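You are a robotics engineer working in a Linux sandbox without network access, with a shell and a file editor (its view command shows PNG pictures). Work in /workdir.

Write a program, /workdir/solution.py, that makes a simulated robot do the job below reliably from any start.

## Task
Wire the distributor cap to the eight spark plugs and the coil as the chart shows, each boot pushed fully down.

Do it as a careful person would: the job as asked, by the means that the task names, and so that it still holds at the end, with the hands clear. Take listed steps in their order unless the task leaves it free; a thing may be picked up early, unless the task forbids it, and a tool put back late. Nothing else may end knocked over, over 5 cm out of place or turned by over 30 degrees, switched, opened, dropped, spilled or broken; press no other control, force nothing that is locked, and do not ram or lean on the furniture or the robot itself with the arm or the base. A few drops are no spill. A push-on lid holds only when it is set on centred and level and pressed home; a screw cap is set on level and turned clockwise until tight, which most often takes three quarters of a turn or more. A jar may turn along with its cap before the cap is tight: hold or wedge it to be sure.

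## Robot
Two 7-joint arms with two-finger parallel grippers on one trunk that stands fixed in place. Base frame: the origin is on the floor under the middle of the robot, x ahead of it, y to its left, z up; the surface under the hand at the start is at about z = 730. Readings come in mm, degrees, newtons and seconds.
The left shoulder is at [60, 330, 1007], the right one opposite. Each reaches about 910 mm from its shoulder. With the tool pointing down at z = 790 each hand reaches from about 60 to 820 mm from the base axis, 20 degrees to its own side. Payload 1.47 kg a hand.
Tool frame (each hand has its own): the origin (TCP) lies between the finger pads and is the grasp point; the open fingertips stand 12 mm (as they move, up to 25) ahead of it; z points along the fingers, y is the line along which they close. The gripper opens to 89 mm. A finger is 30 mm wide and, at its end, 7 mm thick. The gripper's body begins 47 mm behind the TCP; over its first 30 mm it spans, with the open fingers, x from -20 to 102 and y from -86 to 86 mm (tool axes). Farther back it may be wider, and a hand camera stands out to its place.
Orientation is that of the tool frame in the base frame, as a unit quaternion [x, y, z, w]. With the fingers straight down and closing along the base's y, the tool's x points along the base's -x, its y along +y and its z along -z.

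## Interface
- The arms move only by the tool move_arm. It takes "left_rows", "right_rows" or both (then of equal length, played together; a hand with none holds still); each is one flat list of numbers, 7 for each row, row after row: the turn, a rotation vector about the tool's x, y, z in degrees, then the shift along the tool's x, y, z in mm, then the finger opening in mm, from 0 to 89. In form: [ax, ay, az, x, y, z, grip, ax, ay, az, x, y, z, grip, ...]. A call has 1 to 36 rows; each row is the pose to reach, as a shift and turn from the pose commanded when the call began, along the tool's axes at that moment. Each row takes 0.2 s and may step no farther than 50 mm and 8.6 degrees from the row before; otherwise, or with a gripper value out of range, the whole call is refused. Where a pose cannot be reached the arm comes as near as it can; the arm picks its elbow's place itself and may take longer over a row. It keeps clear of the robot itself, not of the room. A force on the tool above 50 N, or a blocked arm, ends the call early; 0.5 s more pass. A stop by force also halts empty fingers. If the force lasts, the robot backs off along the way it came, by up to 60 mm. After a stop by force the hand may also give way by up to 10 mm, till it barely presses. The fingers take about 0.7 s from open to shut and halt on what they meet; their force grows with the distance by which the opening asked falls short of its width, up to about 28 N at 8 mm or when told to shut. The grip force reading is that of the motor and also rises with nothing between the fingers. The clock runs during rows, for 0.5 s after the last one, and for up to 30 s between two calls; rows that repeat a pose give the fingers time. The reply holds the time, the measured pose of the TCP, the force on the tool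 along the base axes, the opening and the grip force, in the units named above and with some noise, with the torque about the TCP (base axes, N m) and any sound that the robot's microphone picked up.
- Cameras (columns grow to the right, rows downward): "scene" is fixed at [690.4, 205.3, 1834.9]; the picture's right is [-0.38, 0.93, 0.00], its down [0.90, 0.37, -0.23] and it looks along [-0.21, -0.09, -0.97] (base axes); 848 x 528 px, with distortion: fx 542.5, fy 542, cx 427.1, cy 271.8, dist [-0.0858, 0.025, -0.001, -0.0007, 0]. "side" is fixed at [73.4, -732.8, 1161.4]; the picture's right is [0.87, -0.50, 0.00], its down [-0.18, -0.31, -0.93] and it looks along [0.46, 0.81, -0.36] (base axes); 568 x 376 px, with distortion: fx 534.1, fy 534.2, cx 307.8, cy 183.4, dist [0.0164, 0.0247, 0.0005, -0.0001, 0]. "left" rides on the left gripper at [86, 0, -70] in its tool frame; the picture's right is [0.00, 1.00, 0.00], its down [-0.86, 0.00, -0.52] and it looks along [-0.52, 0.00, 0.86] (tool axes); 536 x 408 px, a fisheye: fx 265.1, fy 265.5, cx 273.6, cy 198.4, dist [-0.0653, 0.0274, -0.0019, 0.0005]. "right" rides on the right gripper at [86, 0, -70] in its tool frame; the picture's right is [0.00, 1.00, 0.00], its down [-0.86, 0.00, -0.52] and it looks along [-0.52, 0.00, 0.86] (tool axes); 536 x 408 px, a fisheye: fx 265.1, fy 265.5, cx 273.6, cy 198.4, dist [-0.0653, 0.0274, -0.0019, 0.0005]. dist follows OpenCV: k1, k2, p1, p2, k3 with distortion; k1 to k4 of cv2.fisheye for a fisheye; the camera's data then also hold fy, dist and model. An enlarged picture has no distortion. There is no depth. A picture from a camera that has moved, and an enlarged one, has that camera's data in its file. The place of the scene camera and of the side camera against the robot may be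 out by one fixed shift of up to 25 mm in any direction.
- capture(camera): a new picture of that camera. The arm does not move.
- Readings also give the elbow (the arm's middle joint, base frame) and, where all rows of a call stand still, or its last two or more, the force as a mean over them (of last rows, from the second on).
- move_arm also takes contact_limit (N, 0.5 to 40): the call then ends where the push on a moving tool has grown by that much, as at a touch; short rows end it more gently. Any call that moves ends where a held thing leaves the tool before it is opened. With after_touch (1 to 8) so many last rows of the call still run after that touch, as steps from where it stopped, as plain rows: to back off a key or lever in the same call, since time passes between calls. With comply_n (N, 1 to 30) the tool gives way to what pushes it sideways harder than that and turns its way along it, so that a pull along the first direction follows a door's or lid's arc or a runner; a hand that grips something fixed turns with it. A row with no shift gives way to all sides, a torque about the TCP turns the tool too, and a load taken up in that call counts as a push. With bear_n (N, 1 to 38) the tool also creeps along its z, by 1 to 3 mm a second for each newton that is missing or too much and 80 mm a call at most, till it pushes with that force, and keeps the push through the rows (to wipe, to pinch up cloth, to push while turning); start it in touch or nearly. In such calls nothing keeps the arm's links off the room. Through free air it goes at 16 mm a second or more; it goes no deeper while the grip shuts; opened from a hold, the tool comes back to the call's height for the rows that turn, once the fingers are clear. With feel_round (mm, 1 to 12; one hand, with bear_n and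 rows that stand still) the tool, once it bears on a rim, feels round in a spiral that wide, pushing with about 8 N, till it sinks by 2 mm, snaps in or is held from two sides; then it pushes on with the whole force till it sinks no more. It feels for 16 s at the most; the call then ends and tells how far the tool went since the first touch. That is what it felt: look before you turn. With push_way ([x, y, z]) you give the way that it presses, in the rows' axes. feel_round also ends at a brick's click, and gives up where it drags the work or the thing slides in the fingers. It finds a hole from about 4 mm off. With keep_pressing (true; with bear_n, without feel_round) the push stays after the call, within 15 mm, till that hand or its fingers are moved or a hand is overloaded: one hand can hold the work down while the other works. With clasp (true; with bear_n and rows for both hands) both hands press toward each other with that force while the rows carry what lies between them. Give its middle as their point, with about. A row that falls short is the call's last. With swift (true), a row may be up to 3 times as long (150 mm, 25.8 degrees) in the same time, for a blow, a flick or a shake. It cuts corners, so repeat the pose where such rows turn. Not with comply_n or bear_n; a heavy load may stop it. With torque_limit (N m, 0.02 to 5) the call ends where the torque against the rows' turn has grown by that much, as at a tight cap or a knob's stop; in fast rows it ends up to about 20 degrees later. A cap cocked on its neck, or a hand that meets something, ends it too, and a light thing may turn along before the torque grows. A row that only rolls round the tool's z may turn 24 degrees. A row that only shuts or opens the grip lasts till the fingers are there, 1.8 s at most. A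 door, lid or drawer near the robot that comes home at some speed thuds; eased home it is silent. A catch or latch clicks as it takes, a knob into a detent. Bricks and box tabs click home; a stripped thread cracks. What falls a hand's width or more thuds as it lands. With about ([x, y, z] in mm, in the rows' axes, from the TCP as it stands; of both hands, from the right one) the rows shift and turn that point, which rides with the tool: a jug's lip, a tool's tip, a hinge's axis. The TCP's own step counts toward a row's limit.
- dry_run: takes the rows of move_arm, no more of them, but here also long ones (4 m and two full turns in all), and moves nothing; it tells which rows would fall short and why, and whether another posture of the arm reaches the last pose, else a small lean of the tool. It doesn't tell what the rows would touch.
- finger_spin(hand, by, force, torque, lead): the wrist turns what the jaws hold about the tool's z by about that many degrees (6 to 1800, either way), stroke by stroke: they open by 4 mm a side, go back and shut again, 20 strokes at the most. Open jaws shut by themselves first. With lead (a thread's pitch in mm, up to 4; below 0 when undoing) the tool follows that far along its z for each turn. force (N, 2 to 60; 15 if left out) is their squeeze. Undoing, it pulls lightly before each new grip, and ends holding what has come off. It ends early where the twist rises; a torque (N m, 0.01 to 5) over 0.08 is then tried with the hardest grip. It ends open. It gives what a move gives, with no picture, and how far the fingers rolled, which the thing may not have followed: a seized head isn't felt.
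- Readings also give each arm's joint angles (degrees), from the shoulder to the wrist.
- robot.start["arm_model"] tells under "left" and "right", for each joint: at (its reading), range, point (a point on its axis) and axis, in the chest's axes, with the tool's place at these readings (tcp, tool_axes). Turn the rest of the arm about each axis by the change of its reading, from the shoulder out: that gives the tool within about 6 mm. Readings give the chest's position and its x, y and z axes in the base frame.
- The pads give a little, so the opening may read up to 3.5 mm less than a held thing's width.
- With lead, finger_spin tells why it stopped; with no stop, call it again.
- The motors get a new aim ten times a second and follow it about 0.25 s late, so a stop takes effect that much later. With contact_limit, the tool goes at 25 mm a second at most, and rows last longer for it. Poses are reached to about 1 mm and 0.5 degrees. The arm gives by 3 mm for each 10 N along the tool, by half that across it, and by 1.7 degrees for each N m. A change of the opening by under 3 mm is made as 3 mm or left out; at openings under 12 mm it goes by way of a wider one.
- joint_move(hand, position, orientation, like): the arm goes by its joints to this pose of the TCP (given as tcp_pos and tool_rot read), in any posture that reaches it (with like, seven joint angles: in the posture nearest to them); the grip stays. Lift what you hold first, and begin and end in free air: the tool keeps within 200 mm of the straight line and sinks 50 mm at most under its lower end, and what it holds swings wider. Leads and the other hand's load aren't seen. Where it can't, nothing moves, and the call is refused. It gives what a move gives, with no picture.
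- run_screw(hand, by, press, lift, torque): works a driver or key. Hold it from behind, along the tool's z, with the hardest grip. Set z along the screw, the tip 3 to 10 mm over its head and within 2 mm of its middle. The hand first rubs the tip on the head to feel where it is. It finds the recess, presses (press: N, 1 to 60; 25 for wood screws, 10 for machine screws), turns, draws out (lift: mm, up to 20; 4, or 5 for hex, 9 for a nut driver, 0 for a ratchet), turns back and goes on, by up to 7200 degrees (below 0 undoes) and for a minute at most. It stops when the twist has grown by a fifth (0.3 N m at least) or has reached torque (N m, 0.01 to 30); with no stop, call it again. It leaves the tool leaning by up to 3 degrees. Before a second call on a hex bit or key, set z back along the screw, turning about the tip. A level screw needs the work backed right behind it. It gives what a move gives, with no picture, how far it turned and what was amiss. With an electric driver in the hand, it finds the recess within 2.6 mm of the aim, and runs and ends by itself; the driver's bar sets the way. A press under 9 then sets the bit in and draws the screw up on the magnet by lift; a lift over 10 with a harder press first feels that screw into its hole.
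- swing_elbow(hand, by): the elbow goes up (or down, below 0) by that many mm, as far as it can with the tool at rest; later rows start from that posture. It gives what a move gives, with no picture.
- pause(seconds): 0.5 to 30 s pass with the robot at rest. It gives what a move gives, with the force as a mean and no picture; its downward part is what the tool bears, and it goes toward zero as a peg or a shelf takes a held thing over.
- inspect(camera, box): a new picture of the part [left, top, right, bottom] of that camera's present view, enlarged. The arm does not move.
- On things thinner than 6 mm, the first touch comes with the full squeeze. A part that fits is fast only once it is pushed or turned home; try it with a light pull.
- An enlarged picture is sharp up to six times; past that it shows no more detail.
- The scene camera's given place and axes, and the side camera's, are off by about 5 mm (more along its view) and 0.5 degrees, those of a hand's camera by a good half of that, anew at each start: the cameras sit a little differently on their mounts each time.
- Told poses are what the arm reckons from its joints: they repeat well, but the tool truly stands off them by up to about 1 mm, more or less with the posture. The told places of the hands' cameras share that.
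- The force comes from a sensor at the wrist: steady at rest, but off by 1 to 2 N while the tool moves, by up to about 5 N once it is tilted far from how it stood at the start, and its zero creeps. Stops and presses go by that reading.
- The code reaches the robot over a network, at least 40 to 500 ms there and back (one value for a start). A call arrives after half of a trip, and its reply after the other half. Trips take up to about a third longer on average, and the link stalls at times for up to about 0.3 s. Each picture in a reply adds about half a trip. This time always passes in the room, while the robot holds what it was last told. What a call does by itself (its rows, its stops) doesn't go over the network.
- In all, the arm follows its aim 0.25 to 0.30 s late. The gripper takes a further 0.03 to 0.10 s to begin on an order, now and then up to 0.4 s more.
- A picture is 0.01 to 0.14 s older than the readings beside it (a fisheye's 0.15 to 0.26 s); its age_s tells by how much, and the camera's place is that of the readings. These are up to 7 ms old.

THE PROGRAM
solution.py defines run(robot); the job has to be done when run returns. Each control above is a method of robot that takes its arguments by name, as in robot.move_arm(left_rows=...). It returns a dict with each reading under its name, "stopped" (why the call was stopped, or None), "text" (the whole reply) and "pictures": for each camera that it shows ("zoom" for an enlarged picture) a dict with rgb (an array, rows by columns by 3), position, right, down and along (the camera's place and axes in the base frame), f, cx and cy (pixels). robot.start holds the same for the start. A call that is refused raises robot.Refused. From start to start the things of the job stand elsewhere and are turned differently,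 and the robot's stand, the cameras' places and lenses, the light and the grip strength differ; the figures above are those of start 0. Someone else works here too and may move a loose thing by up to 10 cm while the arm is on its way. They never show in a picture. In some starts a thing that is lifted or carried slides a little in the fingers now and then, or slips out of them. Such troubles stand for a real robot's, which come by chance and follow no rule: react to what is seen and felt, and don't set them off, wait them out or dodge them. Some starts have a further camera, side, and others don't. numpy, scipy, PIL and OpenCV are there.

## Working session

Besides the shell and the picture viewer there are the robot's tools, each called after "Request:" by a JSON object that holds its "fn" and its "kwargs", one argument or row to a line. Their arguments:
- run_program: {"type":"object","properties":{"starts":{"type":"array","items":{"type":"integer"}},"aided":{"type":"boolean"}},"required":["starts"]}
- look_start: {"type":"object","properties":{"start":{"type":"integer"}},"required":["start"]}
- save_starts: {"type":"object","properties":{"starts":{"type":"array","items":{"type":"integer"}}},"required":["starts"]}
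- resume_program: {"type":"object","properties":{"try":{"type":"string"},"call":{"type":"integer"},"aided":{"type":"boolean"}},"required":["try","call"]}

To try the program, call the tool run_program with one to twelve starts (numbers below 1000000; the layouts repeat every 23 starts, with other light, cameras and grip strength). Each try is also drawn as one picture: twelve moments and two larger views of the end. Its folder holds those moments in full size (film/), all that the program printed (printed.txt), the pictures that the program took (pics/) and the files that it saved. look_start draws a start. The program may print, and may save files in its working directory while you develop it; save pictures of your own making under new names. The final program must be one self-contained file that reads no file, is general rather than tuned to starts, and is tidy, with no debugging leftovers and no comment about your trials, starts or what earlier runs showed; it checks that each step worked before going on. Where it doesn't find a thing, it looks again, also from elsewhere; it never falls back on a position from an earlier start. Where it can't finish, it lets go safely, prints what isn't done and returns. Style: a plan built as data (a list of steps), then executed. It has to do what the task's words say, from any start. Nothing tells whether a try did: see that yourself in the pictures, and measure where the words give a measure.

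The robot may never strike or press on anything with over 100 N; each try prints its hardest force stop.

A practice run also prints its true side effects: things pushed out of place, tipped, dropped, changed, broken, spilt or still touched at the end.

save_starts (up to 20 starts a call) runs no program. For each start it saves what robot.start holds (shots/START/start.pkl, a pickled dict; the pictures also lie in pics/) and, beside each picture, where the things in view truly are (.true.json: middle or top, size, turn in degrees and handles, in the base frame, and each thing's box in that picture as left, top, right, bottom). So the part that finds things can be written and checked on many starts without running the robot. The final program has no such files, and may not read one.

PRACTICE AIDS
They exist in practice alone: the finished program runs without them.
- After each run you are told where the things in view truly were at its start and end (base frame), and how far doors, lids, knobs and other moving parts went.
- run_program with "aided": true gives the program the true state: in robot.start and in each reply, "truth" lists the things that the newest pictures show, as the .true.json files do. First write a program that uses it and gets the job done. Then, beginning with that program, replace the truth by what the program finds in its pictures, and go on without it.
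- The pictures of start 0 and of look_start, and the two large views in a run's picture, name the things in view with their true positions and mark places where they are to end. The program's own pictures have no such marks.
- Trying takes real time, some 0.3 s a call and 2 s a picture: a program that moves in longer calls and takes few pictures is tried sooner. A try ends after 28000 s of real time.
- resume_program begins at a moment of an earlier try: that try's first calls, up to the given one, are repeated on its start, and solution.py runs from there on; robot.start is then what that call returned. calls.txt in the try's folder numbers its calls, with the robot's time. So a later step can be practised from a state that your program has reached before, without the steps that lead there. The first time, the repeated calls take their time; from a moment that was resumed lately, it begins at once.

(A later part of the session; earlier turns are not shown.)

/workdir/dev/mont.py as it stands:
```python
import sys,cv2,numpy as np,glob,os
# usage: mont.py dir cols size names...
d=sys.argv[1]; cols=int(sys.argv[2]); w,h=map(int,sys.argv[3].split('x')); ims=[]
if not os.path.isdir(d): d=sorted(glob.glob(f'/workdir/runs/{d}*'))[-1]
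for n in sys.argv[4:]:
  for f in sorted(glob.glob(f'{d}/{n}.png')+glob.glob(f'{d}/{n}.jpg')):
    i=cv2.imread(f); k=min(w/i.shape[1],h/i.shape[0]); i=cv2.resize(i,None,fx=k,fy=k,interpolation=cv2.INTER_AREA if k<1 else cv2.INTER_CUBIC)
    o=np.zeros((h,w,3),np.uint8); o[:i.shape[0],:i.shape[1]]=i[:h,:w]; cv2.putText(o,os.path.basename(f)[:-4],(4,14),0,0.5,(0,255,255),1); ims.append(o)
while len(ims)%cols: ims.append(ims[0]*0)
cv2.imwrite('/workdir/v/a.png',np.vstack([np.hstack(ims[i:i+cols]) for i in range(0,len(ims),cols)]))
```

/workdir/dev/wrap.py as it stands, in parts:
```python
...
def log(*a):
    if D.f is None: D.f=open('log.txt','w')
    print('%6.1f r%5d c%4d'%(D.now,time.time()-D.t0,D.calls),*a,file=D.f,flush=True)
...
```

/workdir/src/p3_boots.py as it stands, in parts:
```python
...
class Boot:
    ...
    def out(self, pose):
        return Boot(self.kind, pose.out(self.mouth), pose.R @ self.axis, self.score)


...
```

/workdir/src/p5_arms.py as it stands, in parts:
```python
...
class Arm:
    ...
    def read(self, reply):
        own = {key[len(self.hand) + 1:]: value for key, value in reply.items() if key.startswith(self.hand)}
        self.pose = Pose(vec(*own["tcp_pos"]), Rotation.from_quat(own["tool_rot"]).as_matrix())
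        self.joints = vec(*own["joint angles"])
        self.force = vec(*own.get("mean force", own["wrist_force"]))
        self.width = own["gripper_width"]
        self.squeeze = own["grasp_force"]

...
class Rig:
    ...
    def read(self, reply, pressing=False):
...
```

Request:
{"fn": "run_program", "kwargs": {
  "starts": [0,1,2,3,8,9,11,12,13,14,15,16],
  "aided": true
}}

```text
start 0: the program ran to its end; ended at 1193 s after 854 calls; force stops 0; side effects: none; picture: runs/013_start0/film.png
truly, at the start (base frame, mm): red plug lead middle [536.0, 310.0, 735.0]; long grey boot middle [378.0, 302.0, 739.0], turned -87.0 degrees; short black boot middle [686.0, 318.0, 741.0], turned -87.0 degrees; red plug lead middle [448.0, -106.0, 735.0]; long grey boot middle [290.0, -101.0, 739.0], turned -92.0 degrees; short black boot middle [598.0, -111.0, 741.0], turned -92.0 degrees; red plug lead middle [569.0, 389.0, 737.0]; long grey boot middle [419.0, 340.0, 739.0], turned -75.0 degrees; short black boot middle [712.0, 436.0, 741.0], turned -69.0 degrees; red plug lead middle [451.0, -169.0, 735.0]; long grey boot middle [293.0, -158.0, 739.0], turned -94.0 degrees; short black boot middle [601.0, -179.0, 741.0], turned -94.0 degrees; red plug lead middle [472.0, 397.0, 735.0]; long grey boot middle [315.0, 416.0, 739.0], turned -92.0 degrees; short black boot middle [617.0, 361.0, 741.0], turned -109.0 degrees; red plug lead middle [517.0, -237.0, 735.0]
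truly, at the end (base frame, mm): red plug lead middle [375.0, 163.0, 906.0]; long grey boot middle [373.0, 216.0, 819.0], turned 178.0 degrees; short black boot middle [378.0, 119.0, 829.0], turned -176.0 degrees; red plug lead middle [459.0, 63.0, 893.0]; long grey boot middle [507.0, -18.0, 819.0], turned -4.0 degrees; short black boot middle [405.0, 145.0, 829.0], turned 15.0 degrees; red plug lead middle [467.0, 130.0, 891.0]; long grey boot middle [511.0, 214.0, 819.0], turned 176.0 degrees; short black boot middle [404.0, 54.0, 829.0], turned -177.0 degrees; red plug lead middle [485.0, 44.0, 896.0]; long grey boot middle [461.0, -17.0, 819.0], turned -4.0 degrees; short black boot middle [468.0, 80.0, 829.0], turned -7.0 degrees; red plug lead middle [468.0, 131.0, 891.0]; long grey boot middle [465.0, 215.0, 819.0], turned 176.0 degrees; short black boot middle [441.0, 54.0, 829.0], turned -175.0 degrees; red plug lead middle [375.0, 39.0, 906.0]

start 1: the program ran to its end; ended at 40 s after 12 calls; force stops 0; side effects: none; picture: runs/013_start1/film.png
truly, at the start (base frame, mm): red plug lead middle [563.0, 257.0, 735.0]; long grey boot middle [404.0, 265.0, 739.0], turned -93.0 degrees; short black boot middle [713.0, 249.0, 741.0], turned -93.0 degrees; red plug lead middle [506.0, -186.0, 735.0]; long grey boot middle [349.0, -160.0, 740.0], turned -101.0 degrees; short black boot middle [655.0, -194.0, 741.0], turned -88.0 degrees; red plug lead middle [631.0, 314.0, 735.0]; long grey boot middle [475.0, 284.0, 739.0], turned -79.0 degrees; short black boot middle [778.0, 342.0, 741.0], turned -79.0 degrees; red plug lead middle [490.0, -182.0, 742.0]; long grey boot middle [357.0, -119.0, 741.0], turned -138.0 degrees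; short black boot middle [631.0, -159.0, 742.0], turned -68.0 degrees; red plug lead middle [566.0, 355.0, 735.0]; long grey boot middle [407.0, 358.0, 739.0], turned -91.0 degrees; short black boot middle [716.0, 352.0, 741.0], turned -91.0 degrees; red plug lead middle [552.0, -282.0, 735.0]
truly, at the end (base frame, mm): red plug lead middle [563.0, 257.0, 735.0]; long grey boot middle [404.0, 265.0, 739.0], turned -93.0 degrees; short black boot middle [713.0, 249.0, 741.0], turned -93.0 degrees; red plug lead middle [506.0, -186.0, 735.0]; long grey boot middle [349.0, -160.0, 740.0], turned -101.0 degrees; short black boot middle [655.0, -194.0, 741.0], turned -88.0 degrees; red plug lead middle [631.0, 314.0, 735.0]; long grey boot middle [475.0, 284.0, 739.0], turned -79.0 degrees; short black boot middle [778.0, 342.0, 741.0], turned -79.0 degrees; red plug lead middle [490.0, -182.0, 742.0]; long grey boot middle [357.0, -119.0, 741.0], turned -138.0 degrees; short black boot middle [631.0, -159.0, 742.0], turned -68.0 degrees; red plug lead middle [566.0, 355.0, 735.0]; long grey boot middle [407.0, 358.0, 739.0], turned -91.0 degrees; short black boot middle [716.0, 352.0, 741.0], turned -91.0 degrees; red plug lead middle [552.0, -282.0, 735.0]
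^^^^^^^^^^^^^^^^^^^^^^^^^^^^^^^^^^^^^^^^^^^^^^^^^^^^^^^^^^^^^^^^^^^^^^^^^^^^^^^^^
                      for lean, farther, roll in changes])
                      ^^^^^^^^^^^^^^^^^^^^^^^^^^^^^^^^^^^^
  File "solution.py", line 842, in travel
    if self.try_travel(arm, route):
       ~~~~~~~~~~~~~~~^^^^^^^^^^^^
  File "solution.py", line 835, in try_travel
    self.move({arm: goal})
    ~~~~~~~~~^^^^^^^^^^^^^
  File "solution.py", line 795, in move
    raise Trouble(f"the {arm.hand} arm did not arrive: {stopped or 'out of reach'}")
<run_path>.Trouble: the left arm did not arrive: out of reach

start 2: the program ran to its end; ended at 1036 s after 576 calls; force stops 4, the hardest at 59 N; side effects: none; picture: runs/013_start2/film.png
truly, at the start (base frame, mm): red plug lead middle [564.0, 188.0, 770.0]; long grey boot middle [422.0, 166.0, 784.0], turned -104.0 degrees; short black boot middle [663.0, 286.0, 743.0], turned -36.0 degrees; red plug lead middle [613.0, -273.0, 746.0]; long grey boot middle [466.0, -220.0, 739.0], turned 68.0 degrees; short black boot middle [759.0, -279.0, 743.0], turned 84.0 degrees; red plug lead middle [473.0, 160.0, 785.0]; long grey boot middle [328.0, 184.0, 752.0], turned -122.0 degrees; short black boot middle [613.0, 157.0, 750.0], turned -74.0 degrees; red plug lead middle [540.0, -229.0, 735.0]; long grey boot middle [386.0, -256.0, 739.0], turned -88.0 degrees; short black boot middle [676.0, -168.0, 741.0], turned -58.0 degrees; red plug lead middle [461.0, 283.0, 735.0]; long grey boot middle [307.0, 242.0, 739.0], turned -75.0 degrees; short black boot middle [606.0, 322.0, 741.0], turned -75.0 degrees; red plug lead middle [507.0, -306.0, 736.0]
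truly, at the end (base frame, mm): red plug lead middle [565.0, 188.0, 770.0]; long grey boot middle [422.0, 166.0, 784.0], turned -104.0 degrees; short black boot middle [664.0, 285.0, 743.0], turned -40.0 degrees; red plug lead middle [602.0, -200.0, 737.0]; long grey boot middle [446.0, -173.0, 740.0], turned -99.0 degrees; short black boot middle [749.0, -234.0, 742.0], turned -102.0 degrees; red plug lead middle [472.0, 157.0, 784.0]; long grey boot middle [324.0, 160.0, 752.0], turned -110.0 degrees; short black boot middle [613.0, 156.0, 750.0], turned -74.0 degrees; red plug lead middle [505.0, -17.0, 893.0]; long grey boot middle [564.0, -89.0, 819.0], turned 4.0 degrees; short black boot middle [443.0, 59.0, 830.0], turned 1.0 degrees; red plug lead middle [281.0, 316.0, 728.0]; long grey boot middle [199.0, 352.0, 651.0], turned -136.0 degrees; short black boot middle [415.0, 259.0, 742.0], turned -113.0 degrees; red plug lead middle [529.0, -30.0, 899.0]
tower 3 to plug 3: the left arm finds no free way
tower 3 to plug 3: the left arm finds no free way
tower 3 to plug 3: the left arm finds no free way
tower 3 to plug 3: the left arm finds no free way
tower 3 to plug 3: the left arm finds no free way
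tower 3 to plug 3: the left arm finds no free way
tower 5 to plug 5: the left arm finds no free way
tower 5 to plug 5: the left arm finds no free way
tower 5 to plug 5: the left arm finds no free way
tower 5 to plug 5: the left arm finds no free way
tower 5 to plug 5: the left arm finds no free way
tower 5 to plug 5: the left arm finds no free way
tower 7 to plug 7: the left arm finds no free way
tower 7 to plug 7: the left arm finds no free way
tower 7 to plug 7: the left arm finds no free way
tower 7 to plug 7: the left arm finds no free way
tower 7 to plug 7: the left arm finds no free way
tower 7 to plug 7: the left arm finds no free way
tower 1 to plug 1: the left arm finds no free way
tower 1 to plug 1: the left arm finds no free way
tower 1 to plug 1: the left arm finds no free way
tower 1 to plug 1: the left arm finds no free way
tower 1 to plug 1: the left arm finds no free way
tower 1 to plug 1: the left arm finds no free way
tower 2 to plug 2: the right arm did not arrive: stopped in row 4 (right hand): the force on the tool passed its limit at 59 N (the readings are from after the stop); the commanded pose is now the measured one
tower 2 to plug 2: the right arm did not arrive: out of reach
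tower 2 to plug 2: the right arm did not arrive: stopped in row 4 (right hand): the force on the tool passed its limit at 59 N (the readings are from after the stop); the commanded pose is now the measured one
tower 2 to plug 2: the right arm did not arrive: out of reach
tower 2 to plug 2: the right arm did not arrive: stopped in row 3 (right hand): the force on the tool passed its limit at 50 N (the readings are from after the stop); the commanded pose is now the measured one
tower 2 to plug 2: the right arm did not arrive: stopped in row 4 (right hand): the force on the tool passed its limit at 55 N (the readings are from after the stop); the commanded pose is now the measured one

start 3: the program ran to its end; ended at 1470 s after 891 calls; force stops 0; side effects: none; picture: runs/013_start3/film.png
truly, at the start (base frame, mm): red plug lead middle [609.0, 108.0, 739.0]; long grey boot middle [470.0, 165.0, 739.0], turned -98.0 degrees; short black boot middle [698.0, -4.0, 742.0], turned -155.0 degrees; red plug lead middle [485.0, -261.0, 735.0]; long grey boot middle [327.0, -248.0, 739.0], turned -95.0 degrees; short black boot middle [635.0, -274.0, 741.0], turned -95.0 degrees; red plug lead middle [607.0, 197.0, 735.0]; long grey boot middle [454.0, 238.0, 739.0], turned -105.0 degrees; short black boot middle [753.0, 158.0, 741.0], turned -105.0 degrees; red plug lead middle [576.0, -370.0, 735.0]; long grey boot middle [420.0, -340.0, 739.0], turned -101.0 degrees; short black boot middle [723.0, -399.0, 741.0], turned -101.0 degrees; red plug lead middle [616.0, 248.0, 735.0]; long grey boot middle [462.0, 283.0, 739.0], turned -103.0 degrees; short black boot middle [763.0, 215.0, 741.0], turned -103.0 degrees; red plug lead middle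 [495.0, -399.0, 735.0]
truly, at the end (base frame, mm): red plug lead middle [484.0, 16.0, 905.0]; long grey boot middle [487.0, 67.0, 819.0], turned -136.0 degrees; short black boot middle [470.0, -29.0, 829.0], turned 123.0 degrees; red plug lead middle [534.0, -102.0, 893.0]; long grey boot middle [564.0, -191.0, 819.0], turned -16.0 degrees; short black boot middle [502.0, -10.0, 829.0], turned -17.0 degrees; red plug lead middle [556.0, -35.0, 892.0]; long grey boot middle [621.0, 33.0, 819.0], turned 164.0 degrees; short black boot middle [480.0, -97.0, 829.0], turned 171.0 degrees; red plug lead middle [448.0, -107.0, 906.0]; long grey boot middle [430.0, -158.0, 819.0], turned -7.0 degrees; short black boot middle [461.0, -65.0, 829.0], turned 1.0 degrees; red plug lead middle [559.0, -40.0, 893.0]; long grey boot middle [576.0, 45.0, 819.0], turned 163.0 degrees; short black boot middle [516.0, -107.0, 829.0], turned 171.0 degrees; red plug lead middle [519.0, -97.0, 894.0]
tower 4 to plug 4: the hanging boot does not show clearly

start 8: the program ran to its end; ended at 1205 s after 909 calls; force stops 0; side effects: none; picture: runs/013_start8/film.png
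truly, at the start (base frame, mm): red plug lead middle [597.0, 139.0, 735.0]; long grey boot middle [438.0, 150.0, 739.0], turned -93.0 degrees; short black boot middle [747.0, 128.0, 741.0], turned -94.0 degrees; red plug lead middle [540.0, -230.0, 735.0]; long grey boot middle [384.0, -202.0, 739.0], turned -100.0 degrees; short black boot middle [688.0, -256.0, 741.0], turned -100.0 degrees; red plug lead middle [631.0, 187.0, 735.0]; long grey boot middle [474.0, 211.0, 739.0], turned -99.0 degrees; short black boot middle [779.0, 163.0, 741.0], turned -99.0 degrees; red plug lead middle [571.0, -314.0, 735.0]; long grey boot middle [414.0, -293.0, 739.0], turned -98.0 degrees; short black boot middle [720.0, -335.0, 741.0], turned -98.0 degrees; red plug lead middle [625.0, 267.0, 735.0]; long grey boot middle [472.0, 309.0, 739.0], turned -106.0 degrees; short black boot middle [770.0, 227.0, 741.0], turned -105.0 degrees; red plug lead middle [562.0, -369.0, 735.0]
truly, at the end (base frame, mm): red plug lead middle [600.0, -21.0, 893.0]; long grey boot middle [610.0, 64.0, 819.0], turned 168.0 degrees; short black boot middle [561.0, -91.0, 830.0], turned 177.0 degrees; red plug lead middle [492.0, -95.0, 906.0]; long grey boot middle [479.0, -147.0, 819.0], turned -2.0 degrees; short black boot middle [503.0, -53.0, 829.0], turned 4.0 degrees; red plug lead middle [596.0, -17.0, 892.0]; long grey boot middle [656.0, 56.0, 819.0], turned 169.0 degrees; short black boot middle [524.0, -84.0, 829.0], turned 175.0 degrees; red plug lead middle [579.0, -84.0, 893.0]; long grey boot middle [615.0, -172.0, 819.0], turned -12.0 degrees; short black boot middle [540.0, 5.0, 829.0], turned -16.0 degrees; red plug lead middle [580.0, 21.0, 905.0]; long grey boot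 middle [565.0, 73.0, 819.0], turned 165.0 degrees; short black boot middle [598.0, -32.0, 829.0], turned 157.0 degrees; red plug lead middle [563.0, -82.0, 894.0]
tower 6 to plug 6: the hanging boot does not show
tower 2 to plug 2: the hanging boot does not show clearly

start 9: the program ran to its end; ended at 1321 s after 901 calls; force stops 0; side effects: none; picture: runs/013_start9/film.png
truly, at the start (base frame, mm): red plug lead middle [525.0, 181.0, 735.0]; long grey boot middle [366.0, 182.0, 739.0], turned -91.0 degrees; short black boot middle [675.0, 179.0, 741.0], turned -91.0 degrees; red plug lead middle [483.0, -188.0, 735.0]; long grey boot middle [328.0, -159.0, 739.0], turned -105.0 degrees; short black boot middle [633.0, -197.0, 741.0], turned -90.0 degrees; red plug lead middle [550.0, 255.0, 735.0]; long grey boot middle [392.0, 270.0, 739.0], turned -95.0 degrees; short black boot middle [700.0, 241.0, 741.0], turned -95.0 degrees; red plug lead middle [527.0, -272.0, 735.0]; long grey boot middle [370.0, -251.0, 739.0], turned -98.0 degrees; short black boot middle [676.0, -292.0, 741.0], turned -98.0 degrees; red plug lead middle [646.0, 290.0, 735.0]; long grey boot middle [488.0, 292.0, 739.0], turned -91.0 degrees; short black boot middle [797.0, 288.0, 741.0], turned -91.0 degrees; red plug lead middle [608.0, -330.0, 735.0]
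truly, at the end (base frame, mm): red plug lead middle [543.0, 24.0, 892.0]; long grey boot middle [593.0, 105.0, 819.0], turned 171.0 degrees; short black boot middle [474.0, -45.0, 830.0], turned -176.0 degrees; red plug lead middle [513.0, -39.0, 893.0]; long grey boot middle [479.0, -117.0, 819.0], turned -4.0 degrees; short black boot middle [519.0, 41.0, 829.0], turned -14.0 degrees; red plug lead middle [522.0, 60.0, 905.0]; long grey boot middle [501.0, 114.0, 819.0], turned 174.0 degrees; short black boot middle [543.0, 12.0, 829.0], turned 160.0 degrees; red plug lead middle [528.0, -42.0, 893.0]; long grey boot middle [571.0, -125.0, 819.0], turned -5.0 degrees; short black boot middle [482.0, 45.0, 829.0], turned -11.0 degrees; red plug lead middle [454.0, 65.0, 906.0]; long grey boot middle [456.0, 118.0, 819.0], turned 172.0 degrees; short black boot middle [453.0, 21.0, 829.0], turned 179.0 degrees; red plug lead middle [430.0, -63.0, 907.0]
tower 1 to plug 1: the hanging boot does not show clearly

start 11: the program ran to its end; ended at 1316 s after 899 calls; force stops 0; side effects: none; picture: runs/013_start11/film.png
truly, at the start (base frame, mm): red plug lead middle [503.0, 276.0, 735.0]; long grey boot middle [344.0, 285.0, 739.0], turned -93.0 degrees; short black boot middle [653.0, 267.0, 741.0], turned -93.0 degrees; red plug lead middle [515.0, -136.0, 735.0]; long grey boot middle [356.0, -139.0, 739.0], turned -89.0 degrees; short black boot middle [665.0, -132.0, 741.0], turned -89.0 degrees; red plug lead middle [508.0, 329.0, 735.0]; long grey boot middle [351.0, 349.0, 739.0], turned -97.0 degrees; short black boot middle [657.0, 310.0, 741.0], turned -97.0 degrees; red plug lead middle [582.0, -229.0, 739.0]; long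 grey boot middle [434.0, -283.0, 752.0], turned 113.0 degrees; short black boot middle [725.0, -183.0, 743.0], turned 106.0 degrees; red plug lead middle [575.0, 405.0, 735.0]; long grey boot middle [416.0, 400.0, 739.0], turned -88.0 degrees; short black boot middle [725.0, 409.0, 741.0], turned -88.0 degrees; red plug lead middle [450.0, -224.0, 735.0]
truly, at the end (base frame, mm): red plug lead middle [517.0, 114.0, 893.0]; long grey boot middle [569.0, 193.0, 820.0], turned 176.0 degrees; short black boot middle [458.0, 37.0, 829.0], turned -177.0 degrees; red plug lead middle [426.0, 20.0, 906.0]; long grey boot middle [422.0, -33.0, 819.0], turned 14.0 degrees; short black boot middle [433.0, 64.0, 829.0], turned 11.0 degrees; red plug lead middle [520.0, 110.0, 895.0]; long grey boot middle [523.0, 196.0, 819.0], turned 175.0 degrees; short black boot middle [496.0, 35.0, 829.0], turned -178.0 degrees; red plug lead middle [511.0, 45.0, 893.0]; long grey boot middle [560.0, -37.0, 819.0], turned -6.0 degrees; short black boot middle [462.0, 127.0, 829.0], turned -7.0 degrees; red plug lead middle [432.0, 148.0, 906.0]; long grey boot middle [431.0, 200.0, 819.0], turned 176.0 degrees; short black boot middle [434.0, 102.0, 829.0], turned -177.0 degrees; red plug lead middle [537.0, 26.0, 897.0]
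tower 3 to plug 3: the hanging boot does not show clearly
tower 5 to plug 5: the hanging boot does not show clearly
tower 1 to plug 1: the hanging boot does not show clearly

start 12: the program ran to its end; ended at 1183 s after 936 calls; force stops 1, the hardest at 57 N; side effects: none; picture: runs/013_start12/film.png
truly, at the start (base frame, mm): red plug lead middle [532.0, 268.0, 735.0]; long grey boot middle [377.0, 303.0, 739.0], turned -101.0 degrees; short black boot middle [677.0, 230.0, 741.0], turned -106.0 degrees; red plug lead middle [469.0, -138.0, 735.0]; long grey boot middle [310.0, -127.0, 739.0], turned -94.0 degrees; short black boot middle [619.0, -148.0, 741.0], turned -94.0 degrees; red plug lead middle [521.0, 330.0, 735.0]; long grey boot middle [363.0, 341.0, 739.0], turned -94.0 degrees; short black boot middle [671.0, 318.0, 741.0], turned -94.0 degrees; red plug lead middle [456.0, -189.0, 735.0]; long grey boot middle [298.0, -174.0, 739.0], turned -96.0 degrees; short black boot middle [606.0, -204.0, 741.0], turned -96.0 degrees; red plug lead middle [514.0, 388.0, 735.0]; long grey boot middle [356.0, 402.0, 739.0], turned -95.0 degrees; short black boot middle [664.0, 375.0, 741.0], turned -95.0 degrees; red plug lead middle [566.0, -233.0, 735.0]
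truly, at the end (base frame, mm): red plug lead middle [410.0, 131.0, 906.0]; long grey boot middle [413.0, 185.0, 819.0], turned 170.0 degrees; short black boot middle [409.0, 87.0, 829.0], turned 177.0 degrees; red plug lead middle [483.0, 24.0, 893.0]; long grey boot middle [523.0, -61.0, 819.0], turned -7.0 degrees; short black boot middle [439.0, 110.0, 830.0], turned 7.0 degrees; red plug lead middle [498.0, 88.0, 893.0]; long grey boot middle [505.0, 174.0, 819.0], turned 169.0 degrees; short black boot middle [465.0, 16.0, 829.0], turned 177.0 degrees; red plug lead middle [466.0, 26.0, 894.0]; long grey boot middle [432.0, -51.0, 819.0], turned -10.0 degrees; short black boot middle [475.0, 106.0, 829.0], turned -13.0 degrees; red plug lead middle [476.0, 128.0, 905.0]; long grey boot middle [459.0, 179.0, 819.0], turned 173.0 degrees; short black boot middle [498.0, 77.0, 829.0], turned 158.0 degrees; red plug lead middle [396.0, 7.0, 906.0]
tower 3 to plug 3: the hanging boot does not show clearly
tower 5 to plug 5: the hanging boot does not show clearly
tower 5 to plug 5: the hanging boot does not show clearly
tower 5 to plug 5: the hanging boot does not show clearly
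tower 5 to plug 5: the hanging boot does not show clearly
tower 1 to plug 1: the hanging boot does not show clearly

start 13: the program ran to its end; ended at 1230 s after 926 calls; force stops 0; side effects: none; picture: runs/013_start13/film.png
truly, at the start (base frame, mm): red plug lead middle [610.0, 273.0, 735.0]; long grey boot middle [456.0, 313.0, 739.0], turned -102.0 degrees; short black boot middle [748.0, 216.0, 741.0], turned -117.0 degrees; red plug lead middle [500.0, -109.0, 735.0]; long grey boot middle [349.0, -59.0, 739.0], turned -108.0 degrees; short black boot middle [643.0, -156.0, 741.0], turned -108.0 degrees; red plug lead middle [694.0, 302.0, 735.0]; long grey boot middle [547.0, 363.0, 739.0], turned -113.0 degrees; short black boot middle [832.0, 244.0, 741.0], turned -113.0 degrees; red plug lead middle [488.0, -172.0, 735.0]; long grey boot middle [334.0, -134.0, 739.0], turned -104.0 degrees; short black boot middle [634.0, -208.0, 741.0], turned -104.0 degrees; red plug lead middle [642.0, 373.0, 735.0]; long grey boot middle [488.0, 414.0, 739.0], turned -105.0 degrees; short black boot middle [787.0, 334.0, 741.0], turned -105.0 degrees; red plug lead middle [487.0, -226.0, 735.0]
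truly, at the end (base frame, mm): red plug lead middle [581.0, 110.0, 893.0]; long grey boot middle [648.0, 177.0, 819.0], turned 165.0 degrees; short black boot middle [508.0, 46.0, 830.0], turned 170.0 degrees; red plug lead middle [562.0, 42.0, 894.0]; long grey boot middle [593.0, -47.0, 819.0], turned -14.0 degrees; short black boot middle [530.0, 134.0, 830.0], turned -18.0 degrees; red plug lead middle [504.0, 159.0, 906.0]; long grey boot middle [514.0, 211.0, 819.0], turned 164.0 degrees; short black boot middle [497.0, 114.0, 829.0], turned 171.0 degrees; red plug lead middle [580.0, 21.0, 899.0]; long grey boot middle [548.0, -37.0, 819.0], turned -16.0 degrees; short black boot middle [576.0, 57.0, 829.0], turned -20.0 degrees; red plug lead middle [582.0, 105.0, 896.0]; long grey boot middle [603.0, 189.0, 820.0], turned 166.0 degrees; short black boot middle [544.0, 37.0, 829.0], turned 172.0 degrees; red plug lead middle [543.0, 47.0, 895.0]
tower 7 to plug 7: the boot has slipped out of the right hand
tower 7 to plug 7: the hanging boot does not show clearly
tower 7 to plug 7: the hanging boot does not show clearly

start 14: the program ran to its end; ended at 1347 s after 825 calls; force stops 0; side effects: w lead a on the floor; w lead b on the floor; picture: runs/013_start14/film.png
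truly, at the start (base frame, mm): red plug lead middle [490.0, 170.0, 735.0]; long grey boot middle [332.0, 160.0, 739.0], turned -86.0 degrees; short black boot middle [640.0, 180.0, 741.0], turned -86.0 degrees; red plug lead middle [516.0, -207.0, 735.0]; long grey boot middle [357.0, -206.0, 739.0], turned -90.0 degrees; short black boot middle [666.0, -208.0, 741.0], turned -90.0 degrees; red plug lead middle [478.0, 253.0, 735.0]; long grey boot middle [319.0, 256.0, 739.0], turned -91.0 degrees; short black boot middle [628.0, 250.0, 741.0], turned -91.0 degrees; red plug lead middle [487.0, -269.0, 735.0]; long grey boot middle [329.0, -274.0, 739.0], turned -88.0 degrees; short black boot middle [638.0, -264.0, 741.0], turned -88.0 degrees; red plug lead middle [462.0, 294.0, 735.0]; long grey boot middle [303.0, 292.0, 739.0], turned -90.0 degrees; short black boot middle [612.0, 295.0, 741.0], turned -90.0 degrees; red plug lead middle [581.0, -376.0, 735.0]
truly, at the end (base frame, mm): red plug lead middle [120.0, 260.0, 9.0]; long grey boot middle [244.0, 169.0, 10.0], turned 77.0 degrees; short black boot middle [12.0, 364.0, 12.0], turned 33.0 degrees; red plug lead middle [516.0, -207.0, 735.0]; long grey boot middle [357.0, -205.0, 739.0], turned -90.0 degrees; short black boot middle [666.0, -208.0, 741.0], turned -90.0 degrees; red plug lead middle [503.0, 16.0, 892.0]; long grey boot middle [540.0, 103.0, 819.0], turned -180.0 degrees; short black boot middle [445.0, -63.0, 830.0], turned -171.0 degrees; red plug lead middle [481.0, -51.0, 894.0]; long grey boot middle [461.0, -134.0, 819.0], turned 0.0 degrees; short black boot middle [477.0, 29.0, 829.0], turned 0.0 degrees; red plug lead middle [476.0, 47.0, 904.0]; long grey boot middle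 [448.0, 98.0, 819.0], turned 179.0 degrees; short black boot middle [505.0, 4.0, 829.0], turned 172.0 degrees; red plug lead middle [500.0, -51.0, 895.0]
tower 6 to plug 6: the boot has slipped out of the left hand
tower 4 to plug 4: the hanging boot does not show clearly
tower 4 to plug 4: the hanging boot does not show clearly
tower 1 to plug 1: the left arm did not arrive: out of reach
tower 1 to plug 1: the left arm finds no free way
tower 1 to plug 1: the left arm finds no free way
tower 1 to plug 1: the left arm finds no free way
tower 1 to plug 1: the left arm finds no free way
tower 1 to plug 1: the left arm finds no free way
tower 2 to plug 2: the right arm did not arrive: out of reach
tower 2 to plug 2: the right arm did not arrive: out of reach
tower 2 to plug 2: the right arm did not arrive: out of reach
tower 2 to plug 2: the right arm did not arrive: out of reach
tower 2 to plug 2: the right arm did not arrive: out of reach
tower 2 to plug 2: the right arm did not arrive: out of reach

start 15: the program ran to its end; ended at 1447 s after 867 calls; force stops 1, the hardest at 50 N; side effects: none; picture: runs/013_start15/film.png
truly, at the start (base frame, mm): red plug lead middle [630.0, 216.0, 736.0]; long grey boot middle [474.0, 196.0, 740.0], turned -76.0 degrees; short black boot middle [778.0, 201.0, 741.0], turned -103.0 degrees; red plug lead middle [504.0, -192.0, 735.0]; long grey boot middle [346.0, -179.0, 739.0], turned -95.0 degrees; short black boot middle [654.0, -205.0, 741.0], turned -95.0 degrees; red plug lead middle [513.0, 207.0, 735.0]; long grey boot middle [361.0, 252.0, 739.0], turned -105.0 degrees; short black boot middle [659.0, 169.0, 741.0], turned -101.0 degrees; red plug lead middle [560.0, -297.0, 735.0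]; long grey boot middle [404.0, -271.0, 739.0], turned -99.0 degrees; short black boot middle [709.0, -322.0, 741.0], turned -100.0 degrees; red plug lead middle [668.0, 331.0, 735.0]; long grey boot middle [510.0, 319.0, 739.0], turned -86.0 degrees; short black boot middle [818.0, 343.0, 741.0], turned -86.0 degrees; red plug lead middle [541.0, -399.0, 735.0]
truly, at the end (base frame, mm): red plug lead middle [621.0, 189.0, 735.0]; long grey boot middle [463.0, 186.0, 739.0], turned -91.0 degrees; short black boot middle [772.0, 197.0, 742.0], turned -86.0 degrees; red plug lead middle [524.0, -42.0, 893.0]; long grey boot middle [568.0, -125.0, 819.0], turned -5.0 degrees; short black boot middle [475.0, 42.0, 829.0], turned -9.0 degrees; red plug lead middle [538.0, 23.0, 892.0]; long grey boot middle [538.0, 109.0, 819.0], turned 174.0 degrees; short black boot middle [506.0, -50.0, 829.0], turned -179.0 degrees; red plug lead middle [439.0, -62.0, 906.0]; long grey boot middle [431.0, -116.0, 819.0], turned -2.0 degrees; short black boot middle [444.0, -20.0, 829.0], turned -11.0 degrees; red plug lead middle [534.0, 25.0, 892.0]; long grey boot middle [583.0, 106.0, 819.0], turned 177.0 degrees; short black boot middle [469.0, -48.0, 829.0], turned -178.0 degrees; red plug lead middle [507.0, -42.0, 894.0]
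tower 4 to plug 4: the hanging boot does not show clearly
tower 1 to plug 1: the left arm did not arrive: stopped in row 4 (left hand): the force on the tool passed its limit at 50 N (the readings are from after the stop); the commanded pose is now the measured one
tower 1 to plug 1: the left arm did not arrive: out of reach
tower 1 to plug 1: the left arm did not arrive: out of reach
tower 1 to plug 1: the left arm did not arrive: out of reach
tower 1 to plug 1: the left arm did not arrive: out of reach
tower 1 to plug 1: the left arm did not arrive: out of reach
tower 2 to plug 2: the left arm did not arrive: out of reach
tower 2 to plug 2: the boot has slipped out of the left hand
tower 2 to plug 2: the hanging boot does not show clearly

start 16: the program ran to its end; ended at 1185 s after 887 calls; force stops 0; side effects: none; picture: runs/013_start16/film.png
truly, at the start (base frame, mm): red plug lead middle [590.0, 198.0, 735.0]; long grey boot middle [433.0, 214.0, 739.0], turned -96.0 degrees; short black boot middle [740.0, 182.0, 741.0], turned -96.0 degrees; red plug lead middle [520.0, -196.0, 735.0]; long grey boot middle [362.0, -197.0, 739.0], turned -90.0 degrees; short black boot middle [671.0, -194.0, 741.0], turned -90.0 degrees; red plug lead middle [672.0, 326.0, 738.0]; long grey boot middle [525.0, 267.0, 740.0], turned 113.0 degrees; short black boot middle [815.0, 373.0, 743.0], turned 102.0 degrees; red plug lead middle [532.0, -267.0, 735.0]; long grey boot middle [374.0, -247.0, 739.0], turned -97.0 degrees; short black boot middle [681.0, -286.0, 741.0], turned -97.0 degrees; red plug lead middle [652.0, 288.0, 735.0]; long grey boot middle [501.0, 337.0, 739.0], turned -106.0 degrees; short black boot middle [796.0,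 243.0, 741.0], turned -104.0 degrees; red plug lead middle [476.0, -307.0, 735.0]
truly, at the end (base frame, mm): red plug lead middle [555.0, 38.0, 891.0]; long grey boot middle [612.0, 112.0, 819.0], turned 176.0 degrees; short black boot middle [485.0, -32.0, 829.0], turned 170.0 degrees; red plug lead middle [452.0, -42.0, 906.0]; long grey boot middle [441.0, -96.0, 820.0], turned 4.0 degrees; short black boot middle [462.0, -2.0, 829.0], turned 7.0 degrees; red plug lead middle [472.0, 79.0, 906.0]; long grey boot middle [476.0, 132.0, 819.0], turned 167.0 degrees; short black boot middle [468.0, 35.0, 829.0], turned 178.0 degrees; red plug lead middle [541.0, -31.0, 894.0]; long grey boot middle [577.0, -117.0, 819.0], turned -11.0 degrees; short black boot middle [499.0, 57.0, 830.0], turned -12.0 degrees; red plug lead middle [561.0, 27.0, 893.0]; long grey boot middle [567.0, 119.0, 819.0], turned 169.0 degrees; short black boot middle [526.0, -44.0, 835.0], turned 159.0 degrees; red plug lead middle [563.0, -52.0, 897.0]
tower 3 to plug 3: the left arm finds no free way
tower 3 to plug 3: the left arm finds no free way
tower 3 to plug 3: the left arm finds no free way
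tower 3 to plug 3: the left arm finds no free way
tower 3 to plug 3: the left arm finds no free way
tower 3 to plug 3: the left arm finds no free way
tower 4 to plug 4: the hanging boot does not show clearly
tower 7 to plug 7: the left arm did not arrive: out of reach
tower 7 to plug 7: the left arm did not arrive: out of reach
tower 2 to plug 2: the hanging boot does not show clearly
```

```bash
cd /workdir; cat > dev/res.py <<'EOF'
import sys,glob,re
for d in sorted(glob.glob(f'/workdir/runs/{sys.argv[1]}_*')):
    L=open(d+'/log.txt').read().splitlines(); out=[]
    for l in L:
        m=re.search(r'RESULT (\w+) ?(\d?) (\w+) \[(.*?)\]',l)
        if m: z=float(m[4].split()[-1]); out.append('%s%s%s%+.0f'%(m[1][0],m[2],'' if m[3]=='True' else '!',z))
    print(d.split('_')[-1],L[-1].split()[1:3],len(out),' '.join(out))
EOF
python3 dev/res.py 013; mkdir -p /tmp/e; rm -f /tmp/e/*; for d in runs/013_*; do cp $d/z_end.jpg /tmp/e/${d##*_}.jpg 2>/dev/null; done; python3 dev/mont.py /tmp/e 3 640x492 '*'
```

```text
start0 ['r', '3334'] 18 t6+0 p6-0 t3-0 p3-2 c-1 c-0 t5+1 p5-1 t4+2 p4+1 t7-0 p7-2 t8-1 p8+1 t1-0 p1-2 t2-0 p2+1
start1 ['r', '41'] 0 
start11 ['r', '3584'] 18 t6-0 p6-1 t3+1 p3+1 c+0 c-3 t5+2 p5+1 t4+0 p4-0 t7+1 p7+2 t8+1 p8-1 t1+0 p1+1 t2+1 p2-1
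start12 ['r', '3444'] 18 t6+2 p6+0 t3+0 p3+1 c+1 c-1 t5-1 p5+1 t4+1 p4-1 t7+1 p7+2 t8+1 p8-0 t1+0 p1+1 t2+2 p2-1
start13 ['r', '3411'] 18 t6+2 p6+2 t3+1 p3+0 c+1 c+4 t5+1 p5+2 t4+0 p4+3 t7+1 p7+0 t8+2 p8+4 t1+1 p1+0 t2+2 p2+2
start14 ['r', '3447'] 14 t6+2 p6+4 t3+0 p3+3 c-2 c+1 t5+1 p5+2 t4+2 p4+1 t7+2 p7+2 t8+3 p8+2
start15 ['r', '3712'] 16 t6+1 p6+3 t3+1 p3-0 c+1 c+3 t5+1 p5+1 t4+2 p4+3 t7+1 p7+0 t8+0 p8+3 t2+1 p2+3
start16 ['r', '3227'] 16 t6+1 p6+2 c+2 c+5 t5!-3 p5+4 t4-0 p4+1 t7-2 p7+3 t8+2 p8-0 t1-0 p1+2 t2+1 p2-1
start2 ['r', '2316'] 8 t6+1 p6+1 c+2 c+1 t4+1 p4+2 t8+1 p8+1
start3 ['r', '3754'] 18 t6+1 p6+0 t3+2 p3+2 c-0 c-0 t5+2 p5+2 t4+0 p4-0 t7+1 p7+2 t8+0 p8+1 t1+0 p1+2 t2+1 p2-1
start8 ['r', '3398'] 18 t6+1 p6+0 t3+0 p3+2 c+0 c+3 t5+1 p5+2 t4-2 p4+2 t7+0 p7+2 t8-1 p8+0 t1+0 p1+2 t2-2 p2+1
start9 ['r', '3653'] 18 t6+1 p6+2 t3+1 p3-0 c+2 c+2 t5+2 p5-0 t4+2 p4+1 t7+0 p7-0 t8+1 p8+1 t1+1 p1+0 t2!-12 p2+2
```

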